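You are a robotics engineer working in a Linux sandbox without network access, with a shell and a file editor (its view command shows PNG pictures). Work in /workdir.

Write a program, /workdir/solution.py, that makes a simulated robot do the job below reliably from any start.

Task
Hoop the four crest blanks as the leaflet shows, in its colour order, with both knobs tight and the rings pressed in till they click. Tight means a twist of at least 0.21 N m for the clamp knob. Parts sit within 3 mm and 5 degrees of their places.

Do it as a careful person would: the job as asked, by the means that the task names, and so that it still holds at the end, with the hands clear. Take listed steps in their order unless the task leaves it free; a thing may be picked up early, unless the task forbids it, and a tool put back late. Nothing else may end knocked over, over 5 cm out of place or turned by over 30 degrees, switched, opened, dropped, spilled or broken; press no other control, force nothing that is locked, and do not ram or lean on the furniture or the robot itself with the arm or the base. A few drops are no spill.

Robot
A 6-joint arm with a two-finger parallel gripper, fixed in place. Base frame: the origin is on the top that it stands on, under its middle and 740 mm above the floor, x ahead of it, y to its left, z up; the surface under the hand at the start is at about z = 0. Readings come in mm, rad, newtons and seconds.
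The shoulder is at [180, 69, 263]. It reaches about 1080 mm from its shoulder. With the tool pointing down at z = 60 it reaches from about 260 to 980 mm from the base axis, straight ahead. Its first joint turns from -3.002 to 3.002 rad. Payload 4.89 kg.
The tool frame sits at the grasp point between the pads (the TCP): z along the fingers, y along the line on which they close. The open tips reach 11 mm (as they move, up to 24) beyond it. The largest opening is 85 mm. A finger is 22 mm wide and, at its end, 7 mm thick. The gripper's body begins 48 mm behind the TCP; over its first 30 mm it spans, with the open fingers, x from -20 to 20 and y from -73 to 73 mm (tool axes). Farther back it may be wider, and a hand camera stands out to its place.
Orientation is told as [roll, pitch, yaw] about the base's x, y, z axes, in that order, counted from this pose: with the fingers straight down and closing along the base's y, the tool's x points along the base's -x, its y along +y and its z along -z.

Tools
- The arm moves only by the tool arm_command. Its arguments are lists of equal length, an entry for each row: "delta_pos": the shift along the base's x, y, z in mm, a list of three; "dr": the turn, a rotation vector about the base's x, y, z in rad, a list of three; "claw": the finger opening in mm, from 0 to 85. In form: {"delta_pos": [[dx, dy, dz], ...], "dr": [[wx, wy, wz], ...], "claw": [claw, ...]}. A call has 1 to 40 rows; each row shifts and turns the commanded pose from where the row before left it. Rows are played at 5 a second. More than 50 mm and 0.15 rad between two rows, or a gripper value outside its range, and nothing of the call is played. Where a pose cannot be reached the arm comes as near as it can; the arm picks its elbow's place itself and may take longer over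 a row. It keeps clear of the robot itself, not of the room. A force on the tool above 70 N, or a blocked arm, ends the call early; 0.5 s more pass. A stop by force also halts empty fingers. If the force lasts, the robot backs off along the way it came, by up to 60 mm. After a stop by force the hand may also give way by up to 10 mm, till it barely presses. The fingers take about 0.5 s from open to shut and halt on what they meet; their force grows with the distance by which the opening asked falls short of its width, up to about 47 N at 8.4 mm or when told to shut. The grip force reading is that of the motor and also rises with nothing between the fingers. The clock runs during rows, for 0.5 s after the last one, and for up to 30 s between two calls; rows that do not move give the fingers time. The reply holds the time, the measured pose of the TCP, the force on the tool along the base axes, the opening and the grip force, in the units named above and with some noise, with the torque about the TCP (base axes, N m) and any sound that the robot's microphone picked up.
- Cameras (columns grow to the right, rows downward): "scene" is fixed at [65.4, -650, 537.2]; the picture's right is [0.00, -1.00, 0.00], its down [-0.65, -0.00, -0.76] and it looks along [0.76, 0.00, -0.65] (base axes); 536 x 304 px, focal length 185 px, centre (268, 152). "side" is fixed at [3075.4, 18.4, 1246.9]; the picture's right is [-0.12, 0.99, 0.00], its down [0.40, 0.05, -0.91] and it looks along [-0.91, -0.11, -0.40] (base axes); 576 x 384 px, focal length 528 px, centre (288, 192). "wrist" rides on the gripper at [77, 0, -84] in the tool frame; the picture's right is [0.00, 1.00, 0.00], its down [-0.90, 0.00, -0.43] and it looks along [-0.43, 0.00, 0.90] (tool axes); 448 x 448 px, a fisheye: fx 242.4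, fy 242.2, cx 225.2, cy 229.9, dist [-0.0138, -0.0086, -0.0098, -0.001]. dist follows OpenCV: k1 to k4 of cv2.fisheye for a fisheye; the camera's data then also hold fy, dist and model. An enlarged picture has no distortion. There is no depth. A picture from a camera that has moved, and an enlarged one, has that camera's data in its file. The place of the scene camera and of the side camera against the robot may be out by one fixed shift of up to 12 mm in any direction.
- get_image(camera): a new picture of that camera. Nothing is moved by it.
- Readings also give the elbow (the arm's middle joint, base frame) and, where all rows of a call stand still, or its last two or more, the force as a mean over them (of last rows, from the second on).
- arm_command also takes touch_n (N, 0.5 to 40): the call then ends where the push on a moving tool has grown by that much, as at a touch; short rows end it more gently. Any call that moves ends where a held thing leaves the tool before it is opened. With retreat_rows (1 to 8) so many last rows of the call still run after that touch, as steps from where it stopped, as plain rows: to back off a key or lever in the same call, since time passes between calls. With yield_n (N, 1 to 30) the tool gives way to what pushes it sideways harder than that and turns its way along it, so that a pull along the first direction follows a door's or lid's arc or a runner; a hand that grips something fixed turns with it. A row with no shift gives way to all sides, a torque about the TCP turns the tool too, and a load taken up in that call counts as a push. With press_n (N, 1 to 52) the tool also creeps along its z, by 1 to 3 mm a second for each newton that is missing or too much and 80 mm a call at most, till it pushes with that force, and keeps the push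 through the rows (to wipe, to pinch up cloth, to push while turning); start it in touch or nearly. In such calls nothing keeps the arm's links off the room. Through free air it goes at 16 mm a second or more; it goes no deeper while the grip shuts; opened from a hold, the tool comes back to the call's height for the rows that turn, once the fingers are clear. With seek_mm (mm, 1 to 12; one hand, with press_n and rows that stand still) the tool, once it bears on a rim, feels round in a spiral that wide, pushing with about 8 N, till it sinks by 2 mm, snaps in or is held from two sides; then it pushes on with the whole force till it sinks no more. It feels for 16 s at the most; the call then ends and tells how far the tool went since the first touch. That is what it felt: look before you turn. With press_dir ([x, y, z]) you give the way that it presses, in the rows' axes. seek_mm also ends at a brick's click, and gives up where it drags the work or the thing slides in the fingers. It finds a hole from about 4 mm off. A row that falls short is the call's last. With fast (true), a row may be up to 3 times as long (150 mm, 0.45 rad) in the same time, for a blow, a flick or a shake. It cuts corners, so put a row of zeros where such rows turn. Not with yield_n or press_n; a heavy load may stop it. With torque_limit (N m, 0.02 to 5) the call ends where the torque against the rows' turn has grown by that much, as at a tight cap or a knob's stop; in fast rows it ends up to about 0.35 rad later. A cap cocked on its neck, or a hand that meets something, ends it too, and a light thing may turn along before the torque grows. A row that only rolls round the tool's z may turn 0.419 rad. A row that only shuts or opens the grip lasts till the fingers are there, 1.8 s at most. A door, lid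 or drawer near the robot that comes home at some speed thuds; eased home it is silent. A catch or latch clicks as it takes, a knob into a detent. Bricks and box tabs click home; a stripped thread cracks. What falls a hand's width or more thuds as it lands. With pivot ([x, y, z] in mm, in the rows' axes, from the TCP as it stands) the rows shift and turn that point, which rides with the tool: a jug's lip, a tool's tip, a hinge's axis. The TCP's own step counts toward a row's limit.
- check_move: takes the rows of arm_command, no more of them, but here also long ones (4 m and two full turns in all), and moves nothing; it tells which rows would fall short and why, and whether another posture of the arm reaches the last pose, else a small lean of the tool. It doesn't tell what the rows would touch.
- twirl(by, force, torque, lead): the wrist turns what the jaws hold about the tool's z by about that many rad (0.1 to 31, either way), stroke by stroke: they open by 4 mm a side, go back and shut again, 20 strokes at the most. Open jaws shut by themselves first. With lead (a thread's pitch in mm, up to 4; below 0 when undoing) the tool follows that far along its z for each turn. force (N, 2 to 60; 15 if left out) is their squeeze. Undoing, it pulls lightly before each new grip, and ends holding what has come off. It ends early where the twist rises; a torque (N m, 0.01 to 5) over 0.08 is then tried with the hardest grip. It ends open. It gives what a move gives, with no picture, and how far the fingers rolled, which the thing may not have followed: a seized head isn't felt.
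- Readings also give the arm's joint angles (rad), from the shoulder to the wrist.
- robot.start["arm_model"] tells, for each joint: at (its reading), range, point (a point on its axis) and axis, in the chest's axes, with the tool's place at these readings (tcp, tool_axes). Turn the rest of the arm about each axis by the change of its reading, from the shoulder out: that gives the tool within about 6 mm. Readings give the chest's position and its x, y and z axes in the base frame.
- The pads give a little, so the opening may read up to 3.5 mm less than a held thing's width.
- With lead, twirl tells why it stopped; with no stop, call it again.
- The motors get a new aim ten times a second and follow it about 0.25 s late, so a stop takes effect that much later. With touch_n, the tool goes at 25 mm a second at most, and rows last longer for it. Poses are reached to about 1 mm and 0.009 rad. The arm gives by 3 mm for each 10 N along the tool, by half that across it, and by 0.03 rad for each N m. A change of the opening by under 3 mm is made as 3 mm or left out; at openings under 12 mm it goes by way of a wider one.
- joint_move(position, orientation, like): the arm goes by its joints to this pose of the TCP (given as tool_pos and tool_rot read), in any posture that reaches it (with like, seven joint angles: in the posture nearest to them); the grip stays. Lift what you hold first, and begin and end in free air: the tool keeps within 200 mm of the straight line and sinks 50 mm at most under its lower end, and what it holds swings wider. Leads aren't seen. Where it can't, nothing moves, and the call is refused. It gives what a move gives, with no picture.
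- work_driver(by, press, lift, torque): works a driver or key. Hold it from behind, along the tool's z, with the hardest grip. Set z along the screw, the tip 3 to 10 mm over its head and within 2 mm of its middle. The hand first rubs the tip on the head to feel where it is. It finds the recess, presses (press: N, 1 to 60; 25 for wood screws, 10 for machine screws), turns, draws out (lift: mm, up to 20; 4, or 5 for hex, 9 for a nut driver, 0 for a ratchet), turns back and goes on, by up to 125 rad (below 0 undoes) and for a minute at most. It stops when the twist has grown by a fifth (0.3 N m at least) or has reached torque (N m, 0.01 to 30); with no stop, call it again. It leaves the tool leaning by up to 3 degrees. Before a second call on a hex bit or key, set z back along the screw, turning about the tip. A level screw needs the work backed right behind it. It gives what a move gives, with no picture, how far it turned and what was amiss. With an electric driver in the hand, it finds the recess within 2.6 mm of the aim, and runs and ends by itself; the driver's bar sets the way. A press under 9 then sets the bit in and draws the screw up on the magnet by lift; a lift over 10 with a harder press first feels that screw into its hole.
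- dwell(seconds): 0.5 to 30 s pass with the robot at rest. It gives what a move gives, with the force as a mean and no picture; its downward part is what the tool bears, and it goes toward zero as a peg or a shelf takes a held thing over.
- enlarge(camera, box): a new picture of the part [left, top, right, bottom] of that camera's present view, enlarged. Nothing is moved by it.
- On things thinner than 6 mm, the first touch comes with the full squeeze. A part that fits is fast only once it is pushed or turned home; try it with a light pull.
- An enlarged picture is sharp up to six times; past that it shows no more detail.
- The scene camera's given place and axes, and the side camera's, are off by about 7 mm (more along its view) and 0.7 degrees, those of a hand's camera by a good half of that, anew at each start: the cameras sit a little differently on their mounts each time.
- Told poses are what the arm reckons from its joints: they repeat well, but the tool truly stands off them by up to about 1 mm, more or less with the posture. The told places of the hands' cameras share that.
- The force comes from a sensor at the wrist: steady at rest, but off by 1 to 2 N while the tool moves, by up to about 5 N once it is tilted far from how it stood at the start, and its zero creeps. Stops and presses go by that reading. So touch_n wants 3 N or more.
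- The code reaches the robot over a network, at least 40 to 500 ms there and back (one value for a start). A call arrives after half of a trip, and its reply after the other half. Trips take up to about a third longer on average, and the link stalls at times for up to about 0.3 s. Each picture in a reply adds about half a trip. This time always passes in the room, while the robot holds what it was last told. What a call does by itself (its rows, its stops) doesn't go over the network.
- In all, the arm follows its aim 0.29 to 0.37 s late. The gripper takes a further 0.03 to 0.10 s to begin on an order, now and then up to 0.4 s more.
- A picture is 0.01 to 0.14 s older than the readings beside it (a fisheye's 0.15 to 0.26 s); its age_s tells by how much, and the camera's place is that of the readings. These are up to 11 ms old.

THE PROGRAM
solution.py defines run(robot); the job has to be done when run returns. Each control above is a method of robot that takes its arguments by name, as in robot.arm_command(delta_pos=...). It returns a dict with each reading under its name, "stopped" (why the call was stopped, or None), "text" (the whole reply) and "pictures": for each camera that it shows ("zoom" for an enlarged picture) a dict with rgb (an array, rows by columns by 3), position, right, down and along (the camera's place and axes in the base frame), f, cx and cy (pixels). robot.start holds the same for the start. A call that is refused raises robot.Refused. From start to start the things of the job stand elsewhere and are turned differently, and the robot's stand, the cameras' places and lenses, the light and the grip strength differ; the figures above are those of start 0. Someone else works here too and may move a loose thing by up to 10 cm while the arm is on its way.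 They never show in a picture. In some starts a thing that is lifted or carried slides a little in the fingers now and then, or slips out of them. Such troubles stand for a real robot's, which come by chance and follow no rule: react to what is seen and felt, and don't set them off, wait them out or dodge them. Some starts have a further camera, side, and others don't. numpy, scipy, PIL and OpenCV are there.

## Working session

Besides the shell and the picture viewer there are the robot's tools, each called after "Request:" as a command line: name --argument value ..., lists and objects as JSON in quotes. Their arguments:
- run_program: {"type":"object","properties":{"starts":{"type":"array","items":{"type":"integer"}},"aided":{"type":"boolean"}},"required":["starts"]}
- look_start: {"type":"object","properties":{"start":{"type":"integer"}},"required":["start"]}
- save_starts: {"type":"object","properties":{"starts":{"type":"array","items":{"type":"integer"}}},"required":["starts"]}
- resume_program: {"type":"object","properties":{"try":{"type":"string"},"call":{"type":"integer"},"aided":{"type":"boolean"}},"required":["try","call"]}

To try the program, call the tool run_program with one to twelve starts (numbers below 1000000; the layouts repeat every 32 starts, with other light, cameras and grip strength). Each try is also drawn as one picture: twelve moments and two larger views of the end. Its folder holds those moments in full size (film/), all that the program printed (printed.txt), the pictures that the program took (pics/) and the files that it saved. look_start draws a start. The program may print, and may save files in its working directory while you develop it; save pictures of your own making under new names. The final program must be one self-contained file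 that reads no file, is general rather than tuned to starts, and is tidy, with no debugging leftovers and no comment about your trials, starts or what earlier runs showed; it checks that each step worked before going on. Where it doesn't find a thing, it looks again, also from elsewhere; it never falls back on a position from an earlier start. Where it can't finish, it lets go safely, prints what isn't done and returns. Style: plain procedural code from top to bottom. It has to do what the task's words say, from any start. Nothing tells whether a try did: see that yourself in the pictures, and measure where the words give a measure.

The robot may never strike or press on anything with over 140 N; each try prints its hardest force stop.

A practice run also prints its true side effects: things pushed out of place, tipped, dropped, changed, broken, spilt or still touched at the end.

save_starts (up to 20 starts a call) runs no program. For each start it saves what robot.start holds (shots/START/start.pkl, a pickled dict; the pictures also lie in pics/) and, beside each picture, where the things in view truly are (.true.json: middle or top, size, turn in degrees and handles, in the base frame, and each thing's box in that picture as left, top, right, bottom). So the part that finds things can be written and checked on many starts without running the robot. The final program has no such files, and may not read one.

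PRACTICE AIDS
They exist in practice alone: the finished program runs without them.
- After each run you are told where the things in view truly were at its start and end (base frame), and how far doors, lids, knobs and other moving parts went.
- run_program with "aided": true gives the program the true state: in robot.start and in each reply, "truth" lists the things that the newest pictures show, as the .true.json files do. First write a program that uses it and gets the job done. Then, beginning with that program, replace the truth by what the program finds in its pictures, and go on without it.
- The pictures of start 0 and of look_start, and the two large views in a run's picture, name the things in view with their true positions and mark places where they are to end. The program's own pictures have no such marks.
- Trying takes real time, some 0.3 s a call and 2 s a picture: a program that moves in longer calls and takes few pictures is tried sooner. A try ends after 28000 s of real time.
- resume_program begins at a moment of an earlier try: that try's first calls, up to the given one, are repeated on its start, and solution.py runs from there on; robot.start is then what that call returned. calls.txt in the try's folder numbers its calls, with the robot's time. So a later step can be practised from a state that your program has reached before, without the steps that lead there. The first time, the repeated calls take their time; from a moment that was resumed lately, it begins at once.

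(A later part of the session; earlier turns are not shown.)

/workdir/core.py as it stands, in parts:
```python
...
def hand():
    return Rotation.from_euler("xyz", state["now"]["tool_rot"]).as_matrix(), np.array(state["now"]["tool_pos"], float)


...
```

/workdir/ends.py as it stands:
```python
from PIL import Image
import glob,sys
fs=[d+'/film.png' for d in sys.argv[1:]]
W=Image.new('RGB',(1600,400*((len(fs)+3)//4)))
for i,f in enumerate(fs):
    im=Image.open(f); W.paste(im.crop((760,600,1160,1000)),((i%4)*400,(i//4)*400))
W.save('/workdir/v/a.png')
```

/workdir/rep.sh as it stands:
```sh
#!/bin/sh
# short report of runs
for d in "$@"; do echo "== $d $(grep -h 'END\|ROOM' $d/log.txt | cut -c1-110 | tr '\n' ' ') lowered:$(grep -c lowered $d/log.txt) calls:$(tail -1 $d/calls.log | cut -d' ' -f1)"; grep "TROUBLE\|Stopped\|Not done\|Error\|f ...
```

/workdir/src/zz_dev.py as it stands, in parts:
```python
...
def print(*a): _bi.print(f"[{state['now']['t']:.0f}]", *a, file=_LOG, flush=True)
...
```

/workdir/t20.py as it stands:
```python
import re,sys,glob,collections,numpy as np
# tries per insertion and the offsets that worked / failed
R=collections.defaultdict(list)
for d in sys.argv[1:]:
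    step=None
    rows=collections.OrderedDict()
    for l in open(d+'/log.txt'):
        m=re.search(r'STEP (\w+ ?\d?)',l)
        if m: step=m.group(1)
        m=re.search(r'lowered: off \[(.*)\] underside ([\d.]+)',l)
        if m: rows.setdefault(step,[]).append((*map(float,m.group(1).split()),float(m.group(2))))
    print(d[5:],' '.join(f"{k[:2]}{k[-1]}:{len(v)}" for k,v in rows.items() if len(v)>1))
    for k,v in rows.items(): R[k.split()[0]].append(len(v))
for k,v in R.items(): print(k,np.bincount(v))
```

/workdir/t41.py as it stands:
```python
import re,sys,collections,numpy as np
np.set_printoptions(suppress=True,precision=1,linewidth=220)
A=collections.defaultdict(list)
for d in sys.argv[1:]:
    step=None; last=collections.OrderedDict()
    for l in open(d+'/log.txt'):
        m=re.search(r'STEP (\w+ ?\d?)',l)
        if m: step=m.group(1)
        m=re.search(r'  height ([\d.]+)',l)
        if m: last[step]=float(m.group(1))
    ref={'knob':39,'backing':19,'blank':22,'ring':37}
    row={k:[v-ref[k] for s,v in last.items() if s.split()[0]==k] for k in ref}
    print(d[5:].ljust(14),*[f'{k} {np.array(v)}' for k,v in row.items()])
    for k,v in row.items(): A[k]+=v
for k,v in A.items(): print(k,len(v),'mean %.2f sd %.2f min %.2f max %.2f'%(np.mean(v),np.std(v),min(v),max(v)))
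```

```bash
cd /workdir; ./rep.sh runs/038_*; python3 t20.py runs/038_*; python3 t41.py runs/038_* | tail -4; grep -h " pull " runs/038_*/log.txt | cut -c1-75; cp -r src v/src_038; python3 ends.py runs/038_*
```

```text
== runs/038_start101 [857] END [857] ROOM [(200, 21), (199, 35), (37, 41), (158, 43), (202, 44), (197, 49)]  lowered:15 calls:394
== runs/038_start103 [887] END [887] ROOM [(1, 12), (241, 21), (99, 22), (240, 23), (243, 24), (285, 25)]  lowered:15 calls:400
== runs/038_start104 [933] END [933] ROOM [(103, 68), (102, 71), (100, 75), (105, 76), (279, 78), (278, 88)]  lowered:17 calls:414
== runs/038_start105 [985] END [985] ROOM [(334, 29), (333, 39), (336, 40), (331, 53), (338, 78), (41, 84)]  lowered:16 calls:408
== runs/038_start106 [984] END [984] ROOM [(295, 52), (294, 62), (297, 66), (45, 68), (292, 70), (227, 76)]  lowered:16 calls:428
[112] TROUBLE fit_knob (0,) no knob where one was seen
[147]   found near knob [ 246.23 -290.36   23.64] 0.02
== runs/038_start107 [933] END [933] ROOM [(265, 32), (264, 41), (245, 45), (267, 46), (244, 47), (247, 47)]  lowered:15 calls:400
== runs/038_start108 [1024] END [1024] ROOM [(273, 42), (272, 51), (211, 52), (275, 55), (270, 60), (210, 61)]  lowered:16 calls:417
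== runs/038_start109 [864] END [864] ROOM [(37, 28), (36, 39), (39, 42), (159, 56), (62, 62), (1, 63)]  lowered:17 calls:402
038_start101 
038_start103 
038_start104 ba3:2 bl1:2
038_start105 ba3:2
038_start106 ba4:2
038_start107 
038_start108 ba1:2
038_start109 ba1:2 ba2:2
knob [ 0 16]
backing [ 0 26  6]
blank [ 0 31  1]
ring [ 0 32]
knob 16 mean 0.18 sd 0.43 min -0.40 max 1.64
backing 32 mean -0.15 sd 0.20 min -0.56 max 0.19
blank 32 mean -0.28 sd 0.12 min -0.56 max -0.11
ring 32 mean 1.40 sd 0.14 min 1.13 max 1.68
[123]   pull 0.0 [2.5, 3.1, -0.7] stopped in row 7: the force on the tool c
[301]   pull 0.0 [1.0, 0.3, -0.5] stopped in row 6: the force on the tool c
[128]   pull 0.0 [-0.4, 0.0, -0.3] stopped in row 6: the force on the tool 
[318]   pull 0.0 [3.8, 2.9, 0.0] stopped in row 6: the force on the tool ch
[138]   pull 0.0 [3.8, 3.5, 0.7] stopped in row 5: the force on the tool ch
[326]   pull 0.0 [4.0, 1.8, -0.1] stopped in row 8: the force on the tool c
[162]   pull 0.0 [-0.5, -0.4, -0.8] stopped in row 8: the force on the tool
[346]   pull 0.0 [-1.3, 0.2, -0.3] stopped in row 6: the force on the tool 
[202]   pull 0.0 [-0.3, 0.6, -0.9] stopped in row 7: the force on the tool 
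[391]   pull 0.0 [-0.6, -0.3, -0.7] stopped in row 9: the force on the tool
[143]   pull 0.0 [-3.8, 3.4, -0.1] stopped in row 7: the force on the tool 
[332]   pull -0.10000000000000142 [-1.6, 1.7, -0.3] stopped in row 8: the f
[155]   pull 0.0 [-1.0, -0.3, -0.7] stopped in row 10: the force on the too
[350]   pull 0.0 [-3.7, 1.4, 0.0] stopped in row 8: the force on the tool c
[125]   pull 0.0 [-0.7, 1.3, -0.4] stopped in row 8: the force on the tool 
[298]   pull 0.0 [-1.5, 0.8, -0.5] stopped in row 7: the force on the tool 
```

View /workdir/v/a.png

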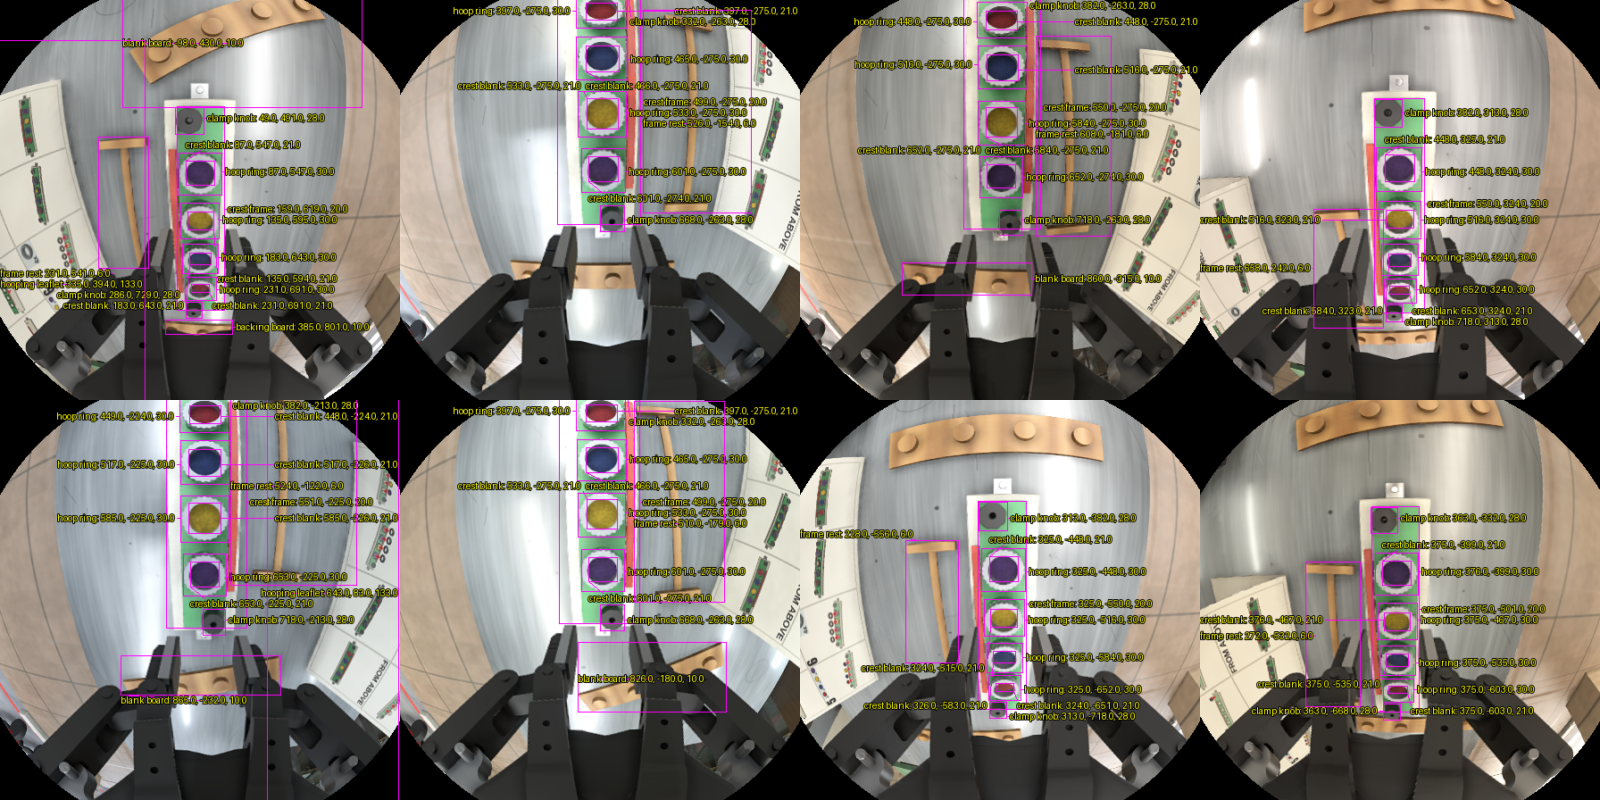

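```bash
cd /workdir && cat > t42.py <<'E'
import re,sys,collections,numpy as np
np.set_printoptions(suppress=True,precision=2,linewidth=220)
A=collections.defaultdict(list)
num=lambda s:np.array(s.split(),float)
for d in sys.argv[1:]:
    L=open(d+'/log.txt').read().split('\n'); tag=d[5:]
    prev=None
    for i,l in enumerate(L):
        nxt=L[i+1] if i+1<len(L) else ''
        if m:=re.search(r'calibrate ([\d.]+)',l): A['calibrate share'].append((float(m[1]),tag))
        if m:=re.search(r'  frame \[(.*?)\] yaw.*share ([\d.]+) \[(.*)\]',l):
            A['frame share'].append((float(m[2]),tag)); k=num(m[3]); A['marks ratio'].append((k.max()/k.min(),tag))
            p=num(m[1])
            if abs(p[0])<6 and abs(p[1])<6: A['frame seated z'].append((p[2]-12,tag)); A['frame seated xy'].append((abs(p[:2]).max(),tag))
        if m:=re.search(r'frame in hand.*share ([\d.]+)',l): A['frame in hand share'].append((float(m[1]),tag))
        if m:=re.search(r'frame lowered \[(.*)\]',l): p=num(m[1]); A['frame lowered z'].append(((p[2]+p[5])/2-12,tag))
        if m:=re.search(r'socket \[(.*?)\] share ([\d.]+)',l): A['socket share'].append((float(m[2]),tag)); A['socket xy'].append((abs(num(m[1])[:2]).max(),tag))
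        if m:=re.search(r'measure (\w+) score ([\d.]+) share ([\d.]+)',l):
            w='take' if ' take ' in nxt else 'held' if 'in hand' in nxt else None
            if w: A[f'{w} {m[1]} score'].append((float(m[2]),tag)); A[f'{w} {m[1]} share'].append((float(m[3]),tag))
        if m:=re.search(r'drawing \[.*?\] (\d+) \[(.*?)\] \[(.*?)\] (\S+) (\S+) (\S+)',l):
            if 'stock' in nxt:
                A['drawing len'].append((float(m[1]),tag)); A['drawing chroma'].append((num(m[3]).min(),tag)); A['drawing fence'].append((abs(float(m[4])-float(m[5])),tag)); A['drawing apart'].append((float(m[6]),tag))
            else: A['drawing rejected fence'].append((abs(float(m[4])-float(m[5])),tag))
        if m:=re.search(r'pressed [\d.]+ \[(.*?)\] (\w+)',l):
            f=eval(m[1])[2]
            if m[2]=='snap': A['snap force'].append((max(f,prev or 0),tag)); prev=None
            else: prev=f
        if m:=re.search(r'grip: touched (\w+) top up the fingers \[(.*)\]',l): A['grip touched'].append((float(m[1]=='True'),tag))
        if (m:=re.search(r'stock (knob|backing|blank|ring) (.*)',l)) and len(A['_'+tag+m[1]])==0:
            A['_'+tag+m[1]].append(1); s=sorted(map(float,re.findall(r'\](-?[\d.]+)',m[2])),reverse=True)+[0]*5; n=2 if m[1]=='knob' else 4
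            A[f'stock {m[1]} last true'].append((s[n-1],tag)); A[f'stock {m[1]} margin'].append((s[n-1]-s[n],tag))
    for l in open(d+'/calls.log'):
        if m:=re.search(r'\] (15|20|40|44)\.0 > .* w ([\d.]+) ([\d.]+)',l):
            if float(m[3])>8: A['width at claw '+m[1]].append((float(m[2]),tag))
        if m:=re.search(r' F \[(.*?)\]',l): A['force'].append((np.linalg.norm(eval(m[1])),tag))
for k,v in sorted(A.items()):
    if k[0]!='_': v=sorted(v); print(k.ljust(26),len(v),'min %.2f %s | 2nd %.2f | med %.2f | max %.2f %s'%(v[0][0],v[0][1],v[min(1,len(v)-1)][0],v[len(v)//2][0],v[-1][0],v[-1][1]))
E
python3 t42.py runs/030_* runs/034_* runs/036_* runs/038_*
```

```text
calibrate share            32 min 0.94 034_start73 | 2nd 0.94 | med 1.00 | max 1.00 030_start65
drawing apart              32 min 0.69 038_start103 | 2nd 0.70 | med 0.76 | max 0.80 034_start77
drawing chroma             32 min 0.27 038_start107 | 2nd 0.28 | med 0.29 | max 0.32 038_start103
drawing fence              32 min 0.66 030_start46 | 2nd 0.66 | med 0.68 | max 0.73 034_start79
drawing len                32 min 77.00 030_start64 | 2nd 77.00 | med 78.00 | max 79.00 038_start101
drawing rejected fence     22 min 0.00 034_start74 | 2nd 0.00 | med 0.23 | max 0.28 038_start106
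force                      10797 min 0.00 034_start72 | 2nd 0.02 | med 0.80 | max 40.12 036_start101
frame in hand share        35 min 0.56 030_start65 | 2nd 0.73 | med 0.90 | max 0.97 038_start109
frame lowered z            35 min 0.09 034_start79 | 2nd 0.10 | med 0.50 | max 11.60 030_start65
frame seated xy            32 min 0.03 038_start101 | 2nd 0.11 | med 0.72 | max 1.18 038_start105
frame seated z             32 min -0.31 036_start100 | 2nd -0.31 | med 0.12 | max 0.57 036_start110
frame share                64 min 0.74 030_start67 | 2nd 0.74 | med 0.88 | max 0.96 034_start77
grip touched               457 min 0.00 030_start46 | 2nd 0.00 | med 0.00 | max 0.00 038_start109
held backing score         256 min 0.54 030_start68 | 2nd 0.55 | med 0.69 | max 0.82 030_start64
held backing share         256 min 0.66 030_start46 | 2nd 0.66 | med 0.81 | max 1.00 034_start74
held blank score           146 min 0.56 030_start70 | 2nd 0.58 | med 0.65 | max 0.70 038_start109
held blank share           146 min 0.66 036_start110 | 2nd 0.69 | med 0.78 | max 0.86 038_start103
held knob score            65 min 0.59 034_start73 | 2nd 0.61 | med 0.66 | max 0.76 036_start98
held knob share            65 min 0.79 034_start77 | 2nd 0.80 | med 0.90 | max 0.97 036_start101
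held ring score            130 min 0.54 030_start66 | 2nd 0.56 | med 0.81 | max 0.88 030_start69
held ring share            130 min 0.65 036_start100 | 2nd 0.71 | med 0.98 | max 1.00 038_start108
marks ratio                64 min 20.00 030_start69 | 2nd 20.00 | med 61.50 | max 159.00 030_start66
snap force                 128 min 12.20 038_start104 | 2nd 13.30 | med 23.40 | max 37.30 030_start70
socket share               128 min 0.65 030_start66 | 2nd 0.66 | med 0.83 | max 0.94 038_start109
socket xy                  128 min 0.04 034_start72 | 2nd 0.09 | med 0.68 | max 1.38 036_start110
stock backing last true    32 min 0.77 030_start64 | 2nd 0.79 | med 0.86 | max 0.92 038_start109
stock backing margin       32 min 0.22 036_start101 | 2nd 0.22 | med 0.42 | max 0.88 030_start46
stock blank last true      32 min 0.61 030_start46 | 2nd 0.64 | med 0.71 | max 0.75 038_start109
stock blank margin         32 min 0.15 034_start71 | 2nd 0.17 | med 0.71 | max 0.74 038_start106
stock knob last true       32 min 0.62 034_start79 | 2nd 0.62 | med 0.70 | max 0.76 038_start101
stock knob margin          32 min 0.29 030_start66 | 2nd 0.33 | med 0.69 | max 0.76 038_start101
stock ring last true       32 min 0.38 036_start101 | 2nd 0.38 | med 0.77 | max 0.86 038_start105
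stock ring margin          32 min 0.01 038_start101 | 2nd 0.02 | med 0.40 | max 0.52 034_start79
take backing score         132 min 0.78 036_start100 | 2nd 0.79 | med 0.87 | max 0.89 038_start109
take backing share         132 min 0.78 030_start68 | 2nd 0.78 | med 0.82 | max 1.00 036_start99
take blank score           128 min 0.59 030_start66 | 2nd 0.61 | med 0.70 | max 0.74 038_start108
take blank share           128 min 0.66 036_start96 | 2nd 0.67 | med 0.78 | max 0.94 036_start100
take knob score            68 min 0.65 030_start65 | 2nd 0.65 | med 0.77 | max 0.83 036_start98
take knob share            68 min 0.73 030_start46 | 2nd 0.76 | med 0.91 | max 0.95 038_start103
take ring score            129 min 0.65 030_start65 | 2nd 0.65 | med 0.73 | max 0.81 038_start104
take ring share            129 min 0.82 036_start98 | 2nd 0.83 | med 0.95 | max 1.00 038_start107
width at claw 15           241 min 27.90 030_start66 | 2nd 27.90 | med 28.10 | max 29.60 034_start77
width at claw 20           509 min 30.70 034_start72 | 2nd 30.70 | med 31.50 | max 32.10 036_start99
width at claw 40           2398 min 43.00 030_start67 | 2nd 43.00 | med 43.70 | max 44.20 038_start106
width at claw 44           817 min 51.10 030_start46 | 2nd 51.10 | med 52.10 | max 52.50 038_start109
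```

```bash
cd /workdir && grep -h "stock ring" runs/038_start101/log.txt runs/036_start101/log.txt runs/030_start69/log.txt | head -4 | cut -c1-260; grep -h "stock ring" runs/030_start69/log.txt | head -1 | cut -c1-260; for d in runs/03[0468]_*; do grep -h -m1 "stock ring" $d/log.txt | python3 -c "
import sys,re
s=sorted(map(float,re.findall(r'\](-?[\d.]+)',sys.stdin.read().split('ring')[1])),reverse=True)
print('$d'[9:],s[3],end='; ')"; done; echo; grep -h "drawing" runs/038_start106/log.txt runs/034_start74/log.txt | cut -c1-150; grep -h "frame" runs/030_start65/log.txt | cut -c1-150; grep -h "frame lowered" runs/03[0468]_*/log.txt | awk '{print}' | python3 -c "
import sys,re,numpy as np
print(sorted(round(float(np.array(re.search(r'lowered \[(.*)\]',l)[1].split(),float)[[2,5]].mean()-12),1) for l in sys.stdin))"
```

```text
[54] stock ring [ 89. 813.  15.]0.79 [163. 755.  15.]0.79 [-32. 609.  15.]0.71 [-208.  460.   15.]0.38 [ 36. 735.  15.]0.37 [458. 711.  15.]0.27 [413. 770.  15.]0.26 [362. 832.  15.]0.25 [316. 890.  15.]0.23 [424. 874.  15.]0.22 [ 79. 672.  15.]0.17
[55] stock ring [163. 755.  15.]0.81 [ 90. 814.  15.]0.81 [-32. 609.  15.]0.74 [ 36. 735.  15.]0.38 [-208.  460.   15.]0.36 [459. 712.  15.]0.28 [414. 772.  15.]0.27 [365. 828.  15.]0.25 [315. 891.  15.]0.24 [423. 875.  15.]0.21 [ 79. 671.  15.]0.18
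[150] stock ring [ 90. 814.  15.]0.88 [ 38. 735.  15.]0.84 [162. 754.  15.]0.77 [-32. 609.  15.]0.40 [-207.  460.   15.]0.35 [459. 712.  15.]0.29 [414. 772.  15.]0.28 [363. 834.  15.]0.28 [313. 893.  15.]0.26 [ 78. 671.  15.]0.17
[227] stock ring [163. 755.  15.]0.84 [-32. 609.  15.]0.82 [ 89. 813.  15.]0.70 [ 37. 734.  15.]0.70 [-208.  460.   15.]0.37 [463. 714.  15.]0.27 [414. 772.  15.]0.27 [363. 834.  15.]0.26 [316. 890.  15.]0.26 [ 78. 671.  15.]0.23 [292. 726.  15.]0.13
[54] stock ring [ 36. 735.  15.]0.86 [ 88. 814.  15.]0.84 [161. 756.  15.]0.75 [-33. 609.  15.]0.73 [-210.  460.   15.]0.38 [462. 713.  15.]0.28 [408. 770.  15.]0.27 [363. 833.  15.]0.26 [314. 891.  15.]0.25 [422. 875.  15.]0.22 [ 78. 671.  15.]0.18
start46 0.82; start64 0.76; start65 0.72; start66 0.77; start67 0.68; start68 0.74; start69 0.73; start70 0.78; start71 0.69; start72 0.71; start73 0.82; start74 0.79; start75 0.76; start76 0.73; start77 0.8; start79 0.82; start100 0.71; start101 0.38; start102 0.78; start110 0.83; start96 0.77; start97 0.72; start98 0.78; start99 0.69; start101 0.38; start103 0.81; start104 0.78; start105 0.86; start106 0.79; start107 0.77; start108 0.74; start109 0.78; 
[51] drawing [138.26 253.2   59.  ] 81 [-0.06 -3.12  0.96 -1.25] [0.13 0.09 0.16 0.12] -0.02 -0.02 1.02
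[51] drawing [ 37.55 238.36  59.  ] 80 [ 0.06 -1.55  0.75 -0.94] [0.45 0.08 0.45 0.13] 0.2 -0.03 0.61
[54] drawing [ 31.28 239.27  59.  ] 68 [ 0.05 -2.55  1.62  1.95] [0.44 0.07 0.15 0.17] 0.24 -0.04 0.32
[54] drawing [-64.   249.55  59.  ] 78 [0.1  0.13 0.23 0.22] [0.45 0.37 0.25 0.25] 0.21 -0.03 0.01
[58] drawing [238.09 233.8   59.  ] 78 [-0.   -2.29  0.78 -1.52] [0.78 0.37 0.76 0.3 ] 0.67 -0.02 0.77
[68] drawing [137.62 252.46  59.  ] 80 [ 0.24 -2.41  0.95 -1.17] [0.16 0.08 0.24 0.12] -0.03 -0.03 0.72
[68] drawing [ 37.01 238.31  59.  ] 79 [ 0.09 -0.9   0.67 -0.6 ] [0.48 0.08 0.46 0.13] 0.19 -0.04 0.3
[73] drawing [ 33.55 238.21  59.  ] 73 [ 0.08 -1.18  0.8  -0.78] [0.48 0.07 0.47 0.13] 0.23 -0.04 0.4
[73] drawing [-64.31 249.77  59.  ] 77 [0.11 0.16 0.23 0.23] [0.46 0.37 0.27 0.28] 0.2 -0.04 0.0
[80] drawing [237.82 232.95  59.  ] 77 [ 0.01 -2.28  0.77 -1.48] [0.8  0.35 0.79 0.28] 0.67 -0.03 0.76
[56] stock frame [ 163.24 -601.29   12.  ]
[56] STEP frame 29
[70]   frame [-51.5  159.96  11.84] yaw 171.32 [12.4   1.05  0.  ] share 0.88 [1.31 0.01]
[88]   frame in hand [-1.12 -0.44  1.17] [14.57  0.68  1.76] share 0.56
[93]   frame lowered [-168.91   11.57   21.19  167.07   11.83   17.55]
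[95]   frame in hand [ 0.87  0.67 -0.28] [-10.26  24.11  -7.28] share 0.90
[102]   frame lowered [-167.12   11.79   16.75  168.81   13.16   23.83]
[103]   frame in hand [0.33 0.36 0.09] [-1.1  -2.27  0.63] share 0.91
[107]   frame lowered [-168.46   12.52   23.72  167.54   11.     23.49]
[109]   frame in hand [-0.19  0.02 -0.21] [ 1.82 -0.34 -0.1 ] share 0.90
[116]   frame lowered [-168.51   11.72   13.47  167.48   12.5    11.34]
[125]   frame [-0.6   0.8  12.33] yaw 0.07 [-2.85 -1.12 -0.  ] share 0.91 [0.6  0.01]
[0.1, 0.1, 0.1, 0.1, 0.2, 0.3, 0.3, 0.3, 0.3, 0.4, 0.4, 0.4, 0.5, 0.5, 0.5, 0.5, 0.5, 0.5, 0.5, 0.5, 0.6, 0.6, 0.7, 0.7, 0.9, 0.9, 0.9, 0.9, 0.9, 1.1, 1.5, 2.5, 7.4, 8.3, 11.6]
```

```bash
cd /workdir && ls && cat final.sh && grep -n "0.25" src/g_leaflet.py; grep -n "2\.5" src/i_steps.py
```

```text
__pycache__
calls.log
core.py
drop.sh
ds.py
ends.py
ex1.py
ex2.py
ex3.py
ex4.py
ex5.py
ex6.py
ex7.py
final.sh
he11.npy
lay.py
lg.sh
lib.py
lint.py
log.txt
mk.sh
mont.py
off.py
pics
rep.sh
runs
shots
show.py
solution.py
src
start0
sub.py
t1.py
t10.py
t11.py
t12.py
t13.py
t14.py
t15.py
t16.py
t17.py
t18.py
t19.py
t2.py
t20.py
t21.py
t22.py
t23.py
t24.py
t3.py
t30.py
t31.py
t32.py
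t33.py
t4.py
t40.py
t41.py
t42.py
t5.py
t6.py
t7.py
t8.py
t9.py
v
viz.py
#!/bin/sh
# builds the stripped program as solution.py
cat src/[a-y]*.py src/z_run.py > /tmp/all.py
python3 - <<'P'
import re
s=''.join(l for l in open('/tmp/all.py') if not l.rstrip().endswith('#DEV'))
s=re.sub(r'\n{2,}(# -----)',r'\n\n\n\1',s)
s=re.sub(r'\n{4,}','\n\n\n',s)
open('/workdir/solution.py','w').write(s.rstrip()+'\n')
P
31:    if np.abs(hues).min() < 0.15 or apart < 0.35 or abs(above - below) < 0.25:
38:    return np.abs(ends).max() < 2.5 and tilt_of(pose[0]) < 0.04
50:    if feel_down(position[2], 2.5, 5) and hand()[1][2] > position[2] + 3:
85:        if hand()[1][2] < position[2] + 2.5:
191:    if feel_down(position[2], 2.5, 4):
230:            if kind != "ring" and abs(state["held"]["pose"][1][0]) > 2.5:
```

```bash
cd /workdir && cat src/g_leaflet.py && cat src/i_steps.py src/z_run.py
```

```text
# ---------------------------------------------------------------- reading the leaflet

def drawings_in(view, middle, size):
    """The leaflet's drawings of the whole frame about this point, as poses on its face with their lengths."""
    points = outward((state["plate"][0], at_height(middle, 0)),
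                     grid(np.arange(-size, size, 0.5), np.arange(-size, size, 0.5), DRAWING_HEIGHT))
    green = np.uint8((greenness(colours(view, points) / state["white"]) > 0.1) & in_sight(view, points))
    green = cv2.morphologyEx(green, cv2.MORPH_CLOSE, np.ones((3, 25), np.uint8))
    found = []
    for centre, along, length, width, _ in bars(green, points, 600):
        if 62 < length < 100 and width < 20 and abs(along @ state["plate"][0][:, 0]) > 0.94:
            along = along * np.sign(along @ state["plate"][0][:, 0])
            found.append(((turn(np.arctan2(along[1], along[0])), centre), length))
    return sorted(found, key=lambda drawing: -inward(state["plate"], drawing[0][1])[0])


def order_in(view, pose, length):
    """The hues of a drawing's four blanks, in the order of the sockets, or None if it is not the view from above."""
    face = pose[0] @ Rotation.from_rotvec([np.pi / 2 - LEAFLET_LEAN, 0, 0]).as_matrix(), pose[1]
    scale = length / 372
    patch = grid(np.linspace(-8, 8, 7), np.linspace(-8, 8, 7), 0)
    hues = np.array([hue_of(np.median(colours(view, outward(face, (patch + socket) * scale)), (0, 1)) / state["white"])
                     for socket in SOCKETS])
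    red = [redness(colours(view, outward(face, grid(np.linspace(-110, 110, 40), side * np.arange(28, 50), 0) * scale))
                   / state["white"]).max(0) for side in (1, -1)]
    above, below = (np.percentile(side, 15) for side in red)
    apart = min(abs(np.angle(a / b)) for a, b in itertools.combinations(hues, 2))
    print("drawing", inward(state["plate"], pose[1]), round(length), np.angle(hues), np.abs(hues), round(above, 2), round(below, 2), round(apart, 2))  #DEV
    if np.abs(hues).min() < 0.15 or apart < 0.35 or abs(above - below) < 0.25:
        return None
    return hues if above > below else hues[::-1]


def read_leaflet():
    """Finds the view from above on the leaflet behind the fence, and takes the colour order and the leaflet's place."""
    plate = state["plate"]
    for x, y, z in ((100, 20, 260), (-60, 20, 260), (220, 20, 260), (100, 70, 330), (100, -20, 200), (-200, 20, 260)):
        stand_at(outward(plate, [x, y, z]), turn(yaw_of(plate[0]) + np.pi / 2))
        middle = outward(plate, [x + 30, y + 190, DRAWING_HEIGHT])
        for pose, _ in drawings_in(close_view(middle, 130), middle, 230):
            view = close_view(pose[1], 55)
            for pose, length in drawings_in(view, pose[1], 55):
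                state["order"] = order_in(view, pose, length)
                if state["order"] is not None:
                    foot = [-153, -DRAWING_HEIGHT * np.tan(LEAFLET_LEAN), -DRAWING_HEIGHT]
                    state["leaflet"] = pose[0], outward(pose, foot)
                    return
    raise Trouble("the colour order could not be read from the leaflet")


# ---------------------------------------------------------------- the frame

def frame_views(pose, radius):
    return [close_view(outward(pose, [x, 0, FRAME_THICK]), radius) for x in (-145, 145, -50, 50)]


def across(pose):
    """The hand's rotation that closes along the frame, with the camera away from the leaflet."""
    return pose[0] @ turn(np.pi / 2 * np.sign(pose[0][:, 0] @ state["plate"][0][:, 0]))


def look_at_frame(guess):
    """The frame's pose from above it, with its holes on the side of its y."""
    state["claw"] = 40.0
    travel(at_height(guess[1], 125), turn(yaw_of(across(guess))))
    views = frame_views(guess, 62)
    pose, _ = fit(views, guess, frame_outline, (0, 1, 2, 5), (12, 6), greenness)
    pose, share = fit(views, pose, frame_outline, range(6), (6, 3, 1.5, 1, 1), greenness)
    marks = []
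    for side in (1, -1):
        mark = 0.0
        for view, stud in zip(views, STUDS):
            patch = grid(np.arange(-8, 9), np.arange(-8, 9), 0)
            rgb = np.log(colours(view, outward(pose, patch + stud * [1, side, 1] + UP * FRAME_THICK)) + 25)
            radii = np.linalg.norm(patch, axis=-1)
            mark += np.abs(rgb[radii < 3.5] - np.median(rgb[radii > 6], 0)).mean()
        marks.append(mark)
    print("  frame", inward(state["plate"], pose[1]), "yaw", np.degrees(yaw_of(state["plate"][0].T @ pose[0])).round(2), lean_of(pose[0]) * 1e3, f"share {share:.2f}", np.array(marks))  #DEV
    if share < 0.5 or max(marks) < 2 * min(marks):
        raise Trouble("the frame is not where it was seen")
    return pose if marks[0] > marks[1] else (pose[0] @ turn(np.pi), pose[1])


def frame_seated(pose):
    ends = inward(state["plate"], outward(pose, STUDS)) - STUDS - UP * PLATE_TOP
    return np.abs(ends).max() < 2.5 and tilt_of(pose[0]) < 0.04


def take_frame(pose):
    """Grips the frame by the walls of its two middle collars and lifts it."""
    grips = []
    for angle in sorted(np.linspace(-0.2, 0.2, 9), key=abs):
        rotation = across(pose) @ leaning(0, angle)
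        tips = outward(pose, UP * (FRAME_THICK + 1.5 + 11 * abs(angle)))
        grips.append((tips + tip_reach(28) * rotation[:, 2], rotation))
    position, rotation = max(grips, key=lambda choice: min(arm_room(*choice), LEAFLET_ROOM))
    go(position + UP * 22, rotation)
    if feel_down(position[2], 2.5, 5) and hand()[1][2] > position[2] + 3:
        raise Trouble("a finger met a collar")
    set_claw(15.0)
    if abs(state["now"]["width"] - 28.2) > 3:
        raise Trouble("the frame was not gripped")
    state["held"] = {"kind": "frame", "pose": relative(hand(), pose), "width": state["now"]["width"], "origin": hand(),
                     "opening": 38.0, "below": tip_reach(28)}
    rise(clear_level())


def hand_for(pose):
    """The hand's rotation and position that bring the held thing to this pose."""
    rotation = pose[0] @ state["held"]["pose"][0].T
    return rotation, pose[1] - rotation @ state["held"]["pose"][1]


def seat_frame():
    """Turns the held frame round before the plate and lowers it over the studs."""
    plate, held = state["plate"], state["held"]
    turning_place = outward(plate, [0, -40, clear_level()])
    go(turning_place, turn(yaw_of(state["aim"][0])))
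    rotation, position = hand_for((plate[0], outward(plate, UP * PLATE_TOP)))
    go(turning_place, rotation)
    for nudge in NUDGES:
        go(at_height(position, clear_level()), rotation)
        guess = carried(hand(), held["pose"])
        pose, share = fit(frame_views(guess, 42), guess, frame_outline, range(6), (8, 4, 2, 1, 0.7), greenness)
        print("  frame in hand", inward(guess, pose[1]), Rotation.from_matrix(guess[0].T @ pose[0]).as_rotvec() * 1e3, f"share {share:.2f}")  #DEV
        if share < 0.5 or not holds():
            raise Trouble("the frame is not in the fingers as it should be")
        held["pose"] = relative(hand(), pose)
        rotation, position = hand_for((plate[0], outward(plate, nudge + UP * PLATE_TOP)))
        settle(position + UP * (STUD_TOP - PLATE_TOP + 4), rotation)
        feel_down(position[2] - 3, 1.0, 5)
        print("  frame lowered", inward(plate, outward(carried(hand(), held["pose"]), STUDS)).ravel())  #DEV
        if hand()[1][2] < position[2] + 2.5:
            return release(38.0)
    raise Trouble("the frame does not go over the studs")


def mount_frame():
    if state["frame"] is None:
        raise Trouble("the frame was not found")
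    pose = look_at_frame(state["frame"])
    if not frame_seated(pose):
        take_frame(pose)
        seat_frame()
        if not frame_seated(look_at_frame((state["plate"][0], outward(state["plate"], UP * PLATE_TOP)))):
            raise Trouble("the frame does not lie on the plate")


def along_plate(place):
    """The two yaws that keep the fingers in the collars' gaps, the handier first."""
    yaw = yaw_of(state["plate"][0])
    return sorted((yaw, yaw + np.pi), key=lambda candidate: abs(wrap(candidate - heading(place))))


def measure_sockets():
    """The middles of the clamped frame's sockets: each is seen from above, and an even row is laid through them."""
    plate = state["plate"]
    state["claw"] = 70.0
    offsets = []
    for socket in SOCKETS:
        place = outward(plate, socket + UP * FLOOR)
        travel(at_height(place, clear_level()), turn(along_plate(place)[0]))
        pose, share = fit([close_view(place, 45)], (plate[0], outward(plate, UP * PLATE_TOP)), window_outline,
                          (0, 1), (2, 1, 0.6), greenness)
        print("  socket", inward(plate, pose[1]), f"share {share:.2f}")  #DEV
        if share < 0.4 or not frame_seated(pose):
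            raise Trouble("a socket can't be made out")
        offsets.append(inward(plate, pose[1]))
    along, sideways, _ = np.transpose(offsets)
    row = np.polyfit([socket[0] for socket in SOCKETS], sideways, 1)
    state["sockets"] = [outward(plate, socket + [along.mean(), np.polyval(row, socket[0]), FLOOR])
                        for socket in SOCKETS]


# ---------------------------------------------------------------- knobs, discs and rings

def choose(kind, place, count, sort=0):
    """Of the likeliest sightings of a kind, a part that has strayed onto the plate or else the nearest."""
    def doubt(sighting):
        return 0.2 * sum(other["kind"] == kind and gap(other["top"], sighting["top"]) < 15 for other in state["empty"])

    found = [sighting for sighting in state["loose"] if sighting["kind"] == kind and sighting["sort"] == sort]
    found = sorted(found, key=lambda sighting: doubt(sighting) - sighting["score"])[:count]
    if not found:
        raise Trouble("no " + kind + " was found")
    return min(found, key=lambda sighting: (doubt(sighting) - on_plate(sighting["top"]), gap(sighting["top"], place)))


def height_at(place, opening, highest, lowest):
    """Feels with the finger tips for the top of what is at this place, between two heights."""
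    rotation, reach = turn(along_plate(place)[0]), tip_reach(opening) + state["bias"]
    rise(clear_level())
    state["claw"] = opening
    travel(at_height(place, clear_level()), rotation)
    settle(at_height(place, highest + reach), rotation)
    feel_down(lowest + reach, 1.0, 4)
    print("  height", hand()[1][2] - reach)  #DEV
    return hand()[1][2] - reach


def knob_top(stud):
    top = height_at(stud, 18.0, STUD_TOP + PARTS["knob"]["height"] + 3, KNOB_TOP - 4)
    rise(clear_level())
    return top


def start_knob(stud):
    """Turns a knob onto the stud under a light push, until it resists a light pull."""
    take(choose("knob", stud, len(STUDS) - len(state["placed"]["knob"])))
    for nudge in NUDGES:
        if gap(hand()[1], stud) < 15 and resists():
            return release(44.0)
        rise(clear_level())
        hold_over(stud, heading(stud) + np.array([1.3, 1.9, 0.6, 2.4, 0.0]), 18 * 0.14)
        regard_held()
        lower_onto(stud, nudge, STUD_TOP, 4, 4)
        pivot = carried(hand(), state["held"]["pose"])[1] - hand()[1]
        play(np.zeros((18, 3)), np.tile(-0.14 * UP, (18, 1)), press_n=6, press_dir=[0, 0, -1], pivot=pivot.tolist())
    raise Trouble("the knob does not take the thread")


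def fit_knob(index):
    """Screws a knob down until the twist is there, and checks that it has come down on the frame.

    The tight knobs' tops also tell by how much the arm's own heights are out at the plate.
    """
    stud = outward(state["plate"], STUDS[index])
    if index == len(state["placed"]["knob"]):
        start_knob(stud)
        state["placed"]["knob"].append(stud)
    top = knob_top(stud)
    if top < KNOB_TOP - 3:
        state["placed"]["knob"].pop()
        raise Trouble("the knob is not on its stud")
    rotation = turn(heading(stud))
    position = grasp_position("knob", (np.eye(3), at_height(stud, top)), rotation)
    state["claw"] = 44.0
    settle(position + UP * 20, rotation)
    if feel_down(position[2], 2.5, 4):
        raise Trouble("a finger met the knob")
    for _ in range(5):
        state["now"] = call("twirl", by=25, force=20, torque=KNOB_TORQUE, lead=THREAD_PITCH)
        state["aim"] = hand()
        tight = "torque asked for" in (state["now"]["stopped"] or "")
        if tight:
            break
    set_claw(44.0)
    move(at_height(stud, state["aim"][1][2]), turn(yaw_of(state["aim"][0])))
    excess = knob_top(stud) - KNOB_TOP
    if not tight or abs(excess) > 3:
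        raise Trouble("the knob is not tight")
    state["bias"] += excess / (index + 1)


def sits_in(kind, place):
    """Feels whether a part of this kind is down in the socket; a ring stands a little proud until it is pressed."""
    seat = PARTS[kind]["seat"]
    if kind == "ring":
        return seat - 2 < height_at(place, 32.0, seat + 12, seat - 3) < seat + 4
    return abs(height_at(place, 4.0, PLATE_TOP + COLLAR_TOP + 5, seat - 4) - seat) < 1.7


def fill_socket(kind, index):
    """Takes a part, lets it go once it is down between the socket's collars, and checks how it lies."""
    place, rim = state["sockets"][index], PLATE_TOP + COLLAR_TOP
    if kind == "blank":
        sighting = choose(kind, place, 1, index)
    else:
        sighting = choose(kind, place, len(SOCKETS) - index)
    if gap(sighting["top"], place) < 5 and sits_in(kind, place):
        state["loose"] = [other for other in state["loose"] if other is not sighting]
    else:
        take(sighting)
        rise(clear_level())
        for nudge in NUDGES:
            hold_over(place, along_plate(place))
            regard_held()
            if kind != "ring" and abs(state["held"]["pose"][1][0]) > 2.5:
                regrip(kind)
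                hold_over(place, along_plate(place))
                regard_held()
            if lower_onto(place, nudge, rim, 5 if kind == "ring" else 11, 3) < rim - 1.7:
                break
        else:
            raise Trouble("the " + kind + " does not go into its socket")
        release(PARTS[kind]["width"] + 4.5)
        if not sits_in(kind, place):
            raise Trouble("the " + kind + " does not sit in its socket")
    state["placed"][kind].append(place)


def fit_ring(index):
    """Sets a ring into its socket and presses on its top with both finger tips, harder and harder, until it clicks."""
    place = state["sockets"][index]
    if index == len(state["placed"]["ring"]):
        fill_socket("ring", index)
    elif not sits_in("ring", place):
        state["placed"]["ring"].pop()
        raise Trouble("the ring has left its socket")
    for pushes in range(1, 13):
        reply = play([-UP, -UP, 0 * UP], np.zeros((3, 3)))
        clicked = any(sound in (reply.get("heard") or "") for sound in ("snap", "click"))
        print("  pressed", hand()[1][2] - tip_reach(32), reply["ft_force"], reply.get("heard"))  #DEV
        if clicked or reply["stopped"] or reply["ft_force"][2] > 52:
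            break
    play([UP * pushes] * 2, np.zeros((2, 3)))
    if not clicked and height_at(place, 32.0, RING_TOP + 8, RING_TOP - 3) > RING_TOP + 0.6:
        raise Trouble("the ring did not click")


# ---------------------------------------------------------------- the job

def get_bearings():
    state["plate"] = find_plate()
    if not calibrate():
        raise Trouble("the fence can't be measured")
    views = look_over_table()
    state["white"] = table_colour(views)
    read_leaflet()
    take_stock(views)


def persist(step, *arguments):
    """Does a step; after trouble it frees the hand, looks over the table and begins the step anew."""
    state["last"] = None
    for attempt in range(TRIES):
        try:
            if attempt and step is not get_bearings:
                take_stock(look_over_table())
            if state["last"] is not None:
                search_near(*state["last"])
            step(*arguments)
            return rise(clear_level())
        except Trouble as trouble:
            print("TROUBLE", step.__name__, arguments, trouble)  #DEV
            if attempt == TRIES - 1:
                raise
            let_go()


def run(robot):
    state.clear()
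    state.update(robot=robot, now=robot.start, claw=85.0, mount=np.zeros(6), plate=None, leaflet=None, held=None,
                 last=None, looks=0, bias=0.0, misses=[], empty=[], placed={kind: [] for kind in PARTS})
    state["aim"], state["home"] = hand(), hand()[1]
    read_arm(robot.start["arm_model"])
    lens = corrected(robot.start["pictures"]["wrist"], state["mount"])
    state["lens"] = dict(lens, eye=inward(hand(), lens["eye"]), axes=lens["axes"] @ hand()[0])

    steps = [("finding the plate and reading the leaflet", get_bearings), ("frame", mount_frame)]
    steps += [(f"knob {index + 1}", fit_knob, index) for index in range(2)]
    steps.append(("finding the sockets", measure_sockets))
    steps += [(f"{kind} {index + 1}", fill_socket, kind, index) for kind in ("backing", "blank") for index in range(4)]
    steps += [(f"ring {index + 1}", fit_ring, index) for index in range(4)]

    try:
        while steps:
            print("STEP", steps[0][0], _n[0])  #DEV
            save_point(steps)  #DEV
            persist(*steps[0][1:])
            steps.pop(0)
    except Exception as trouble:
        print(_traceback.format_exc())  #DEV
        print("Stopped:", trouble)
        print("Not done:", ", ".join(step[0] for step in steps))
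    let_go()
    with contextlib.suppress(Trouble):
        stand_at(at_height(open_space(hand()[1]), 200), state["aim"][0])
    print("END")  #DEV
```

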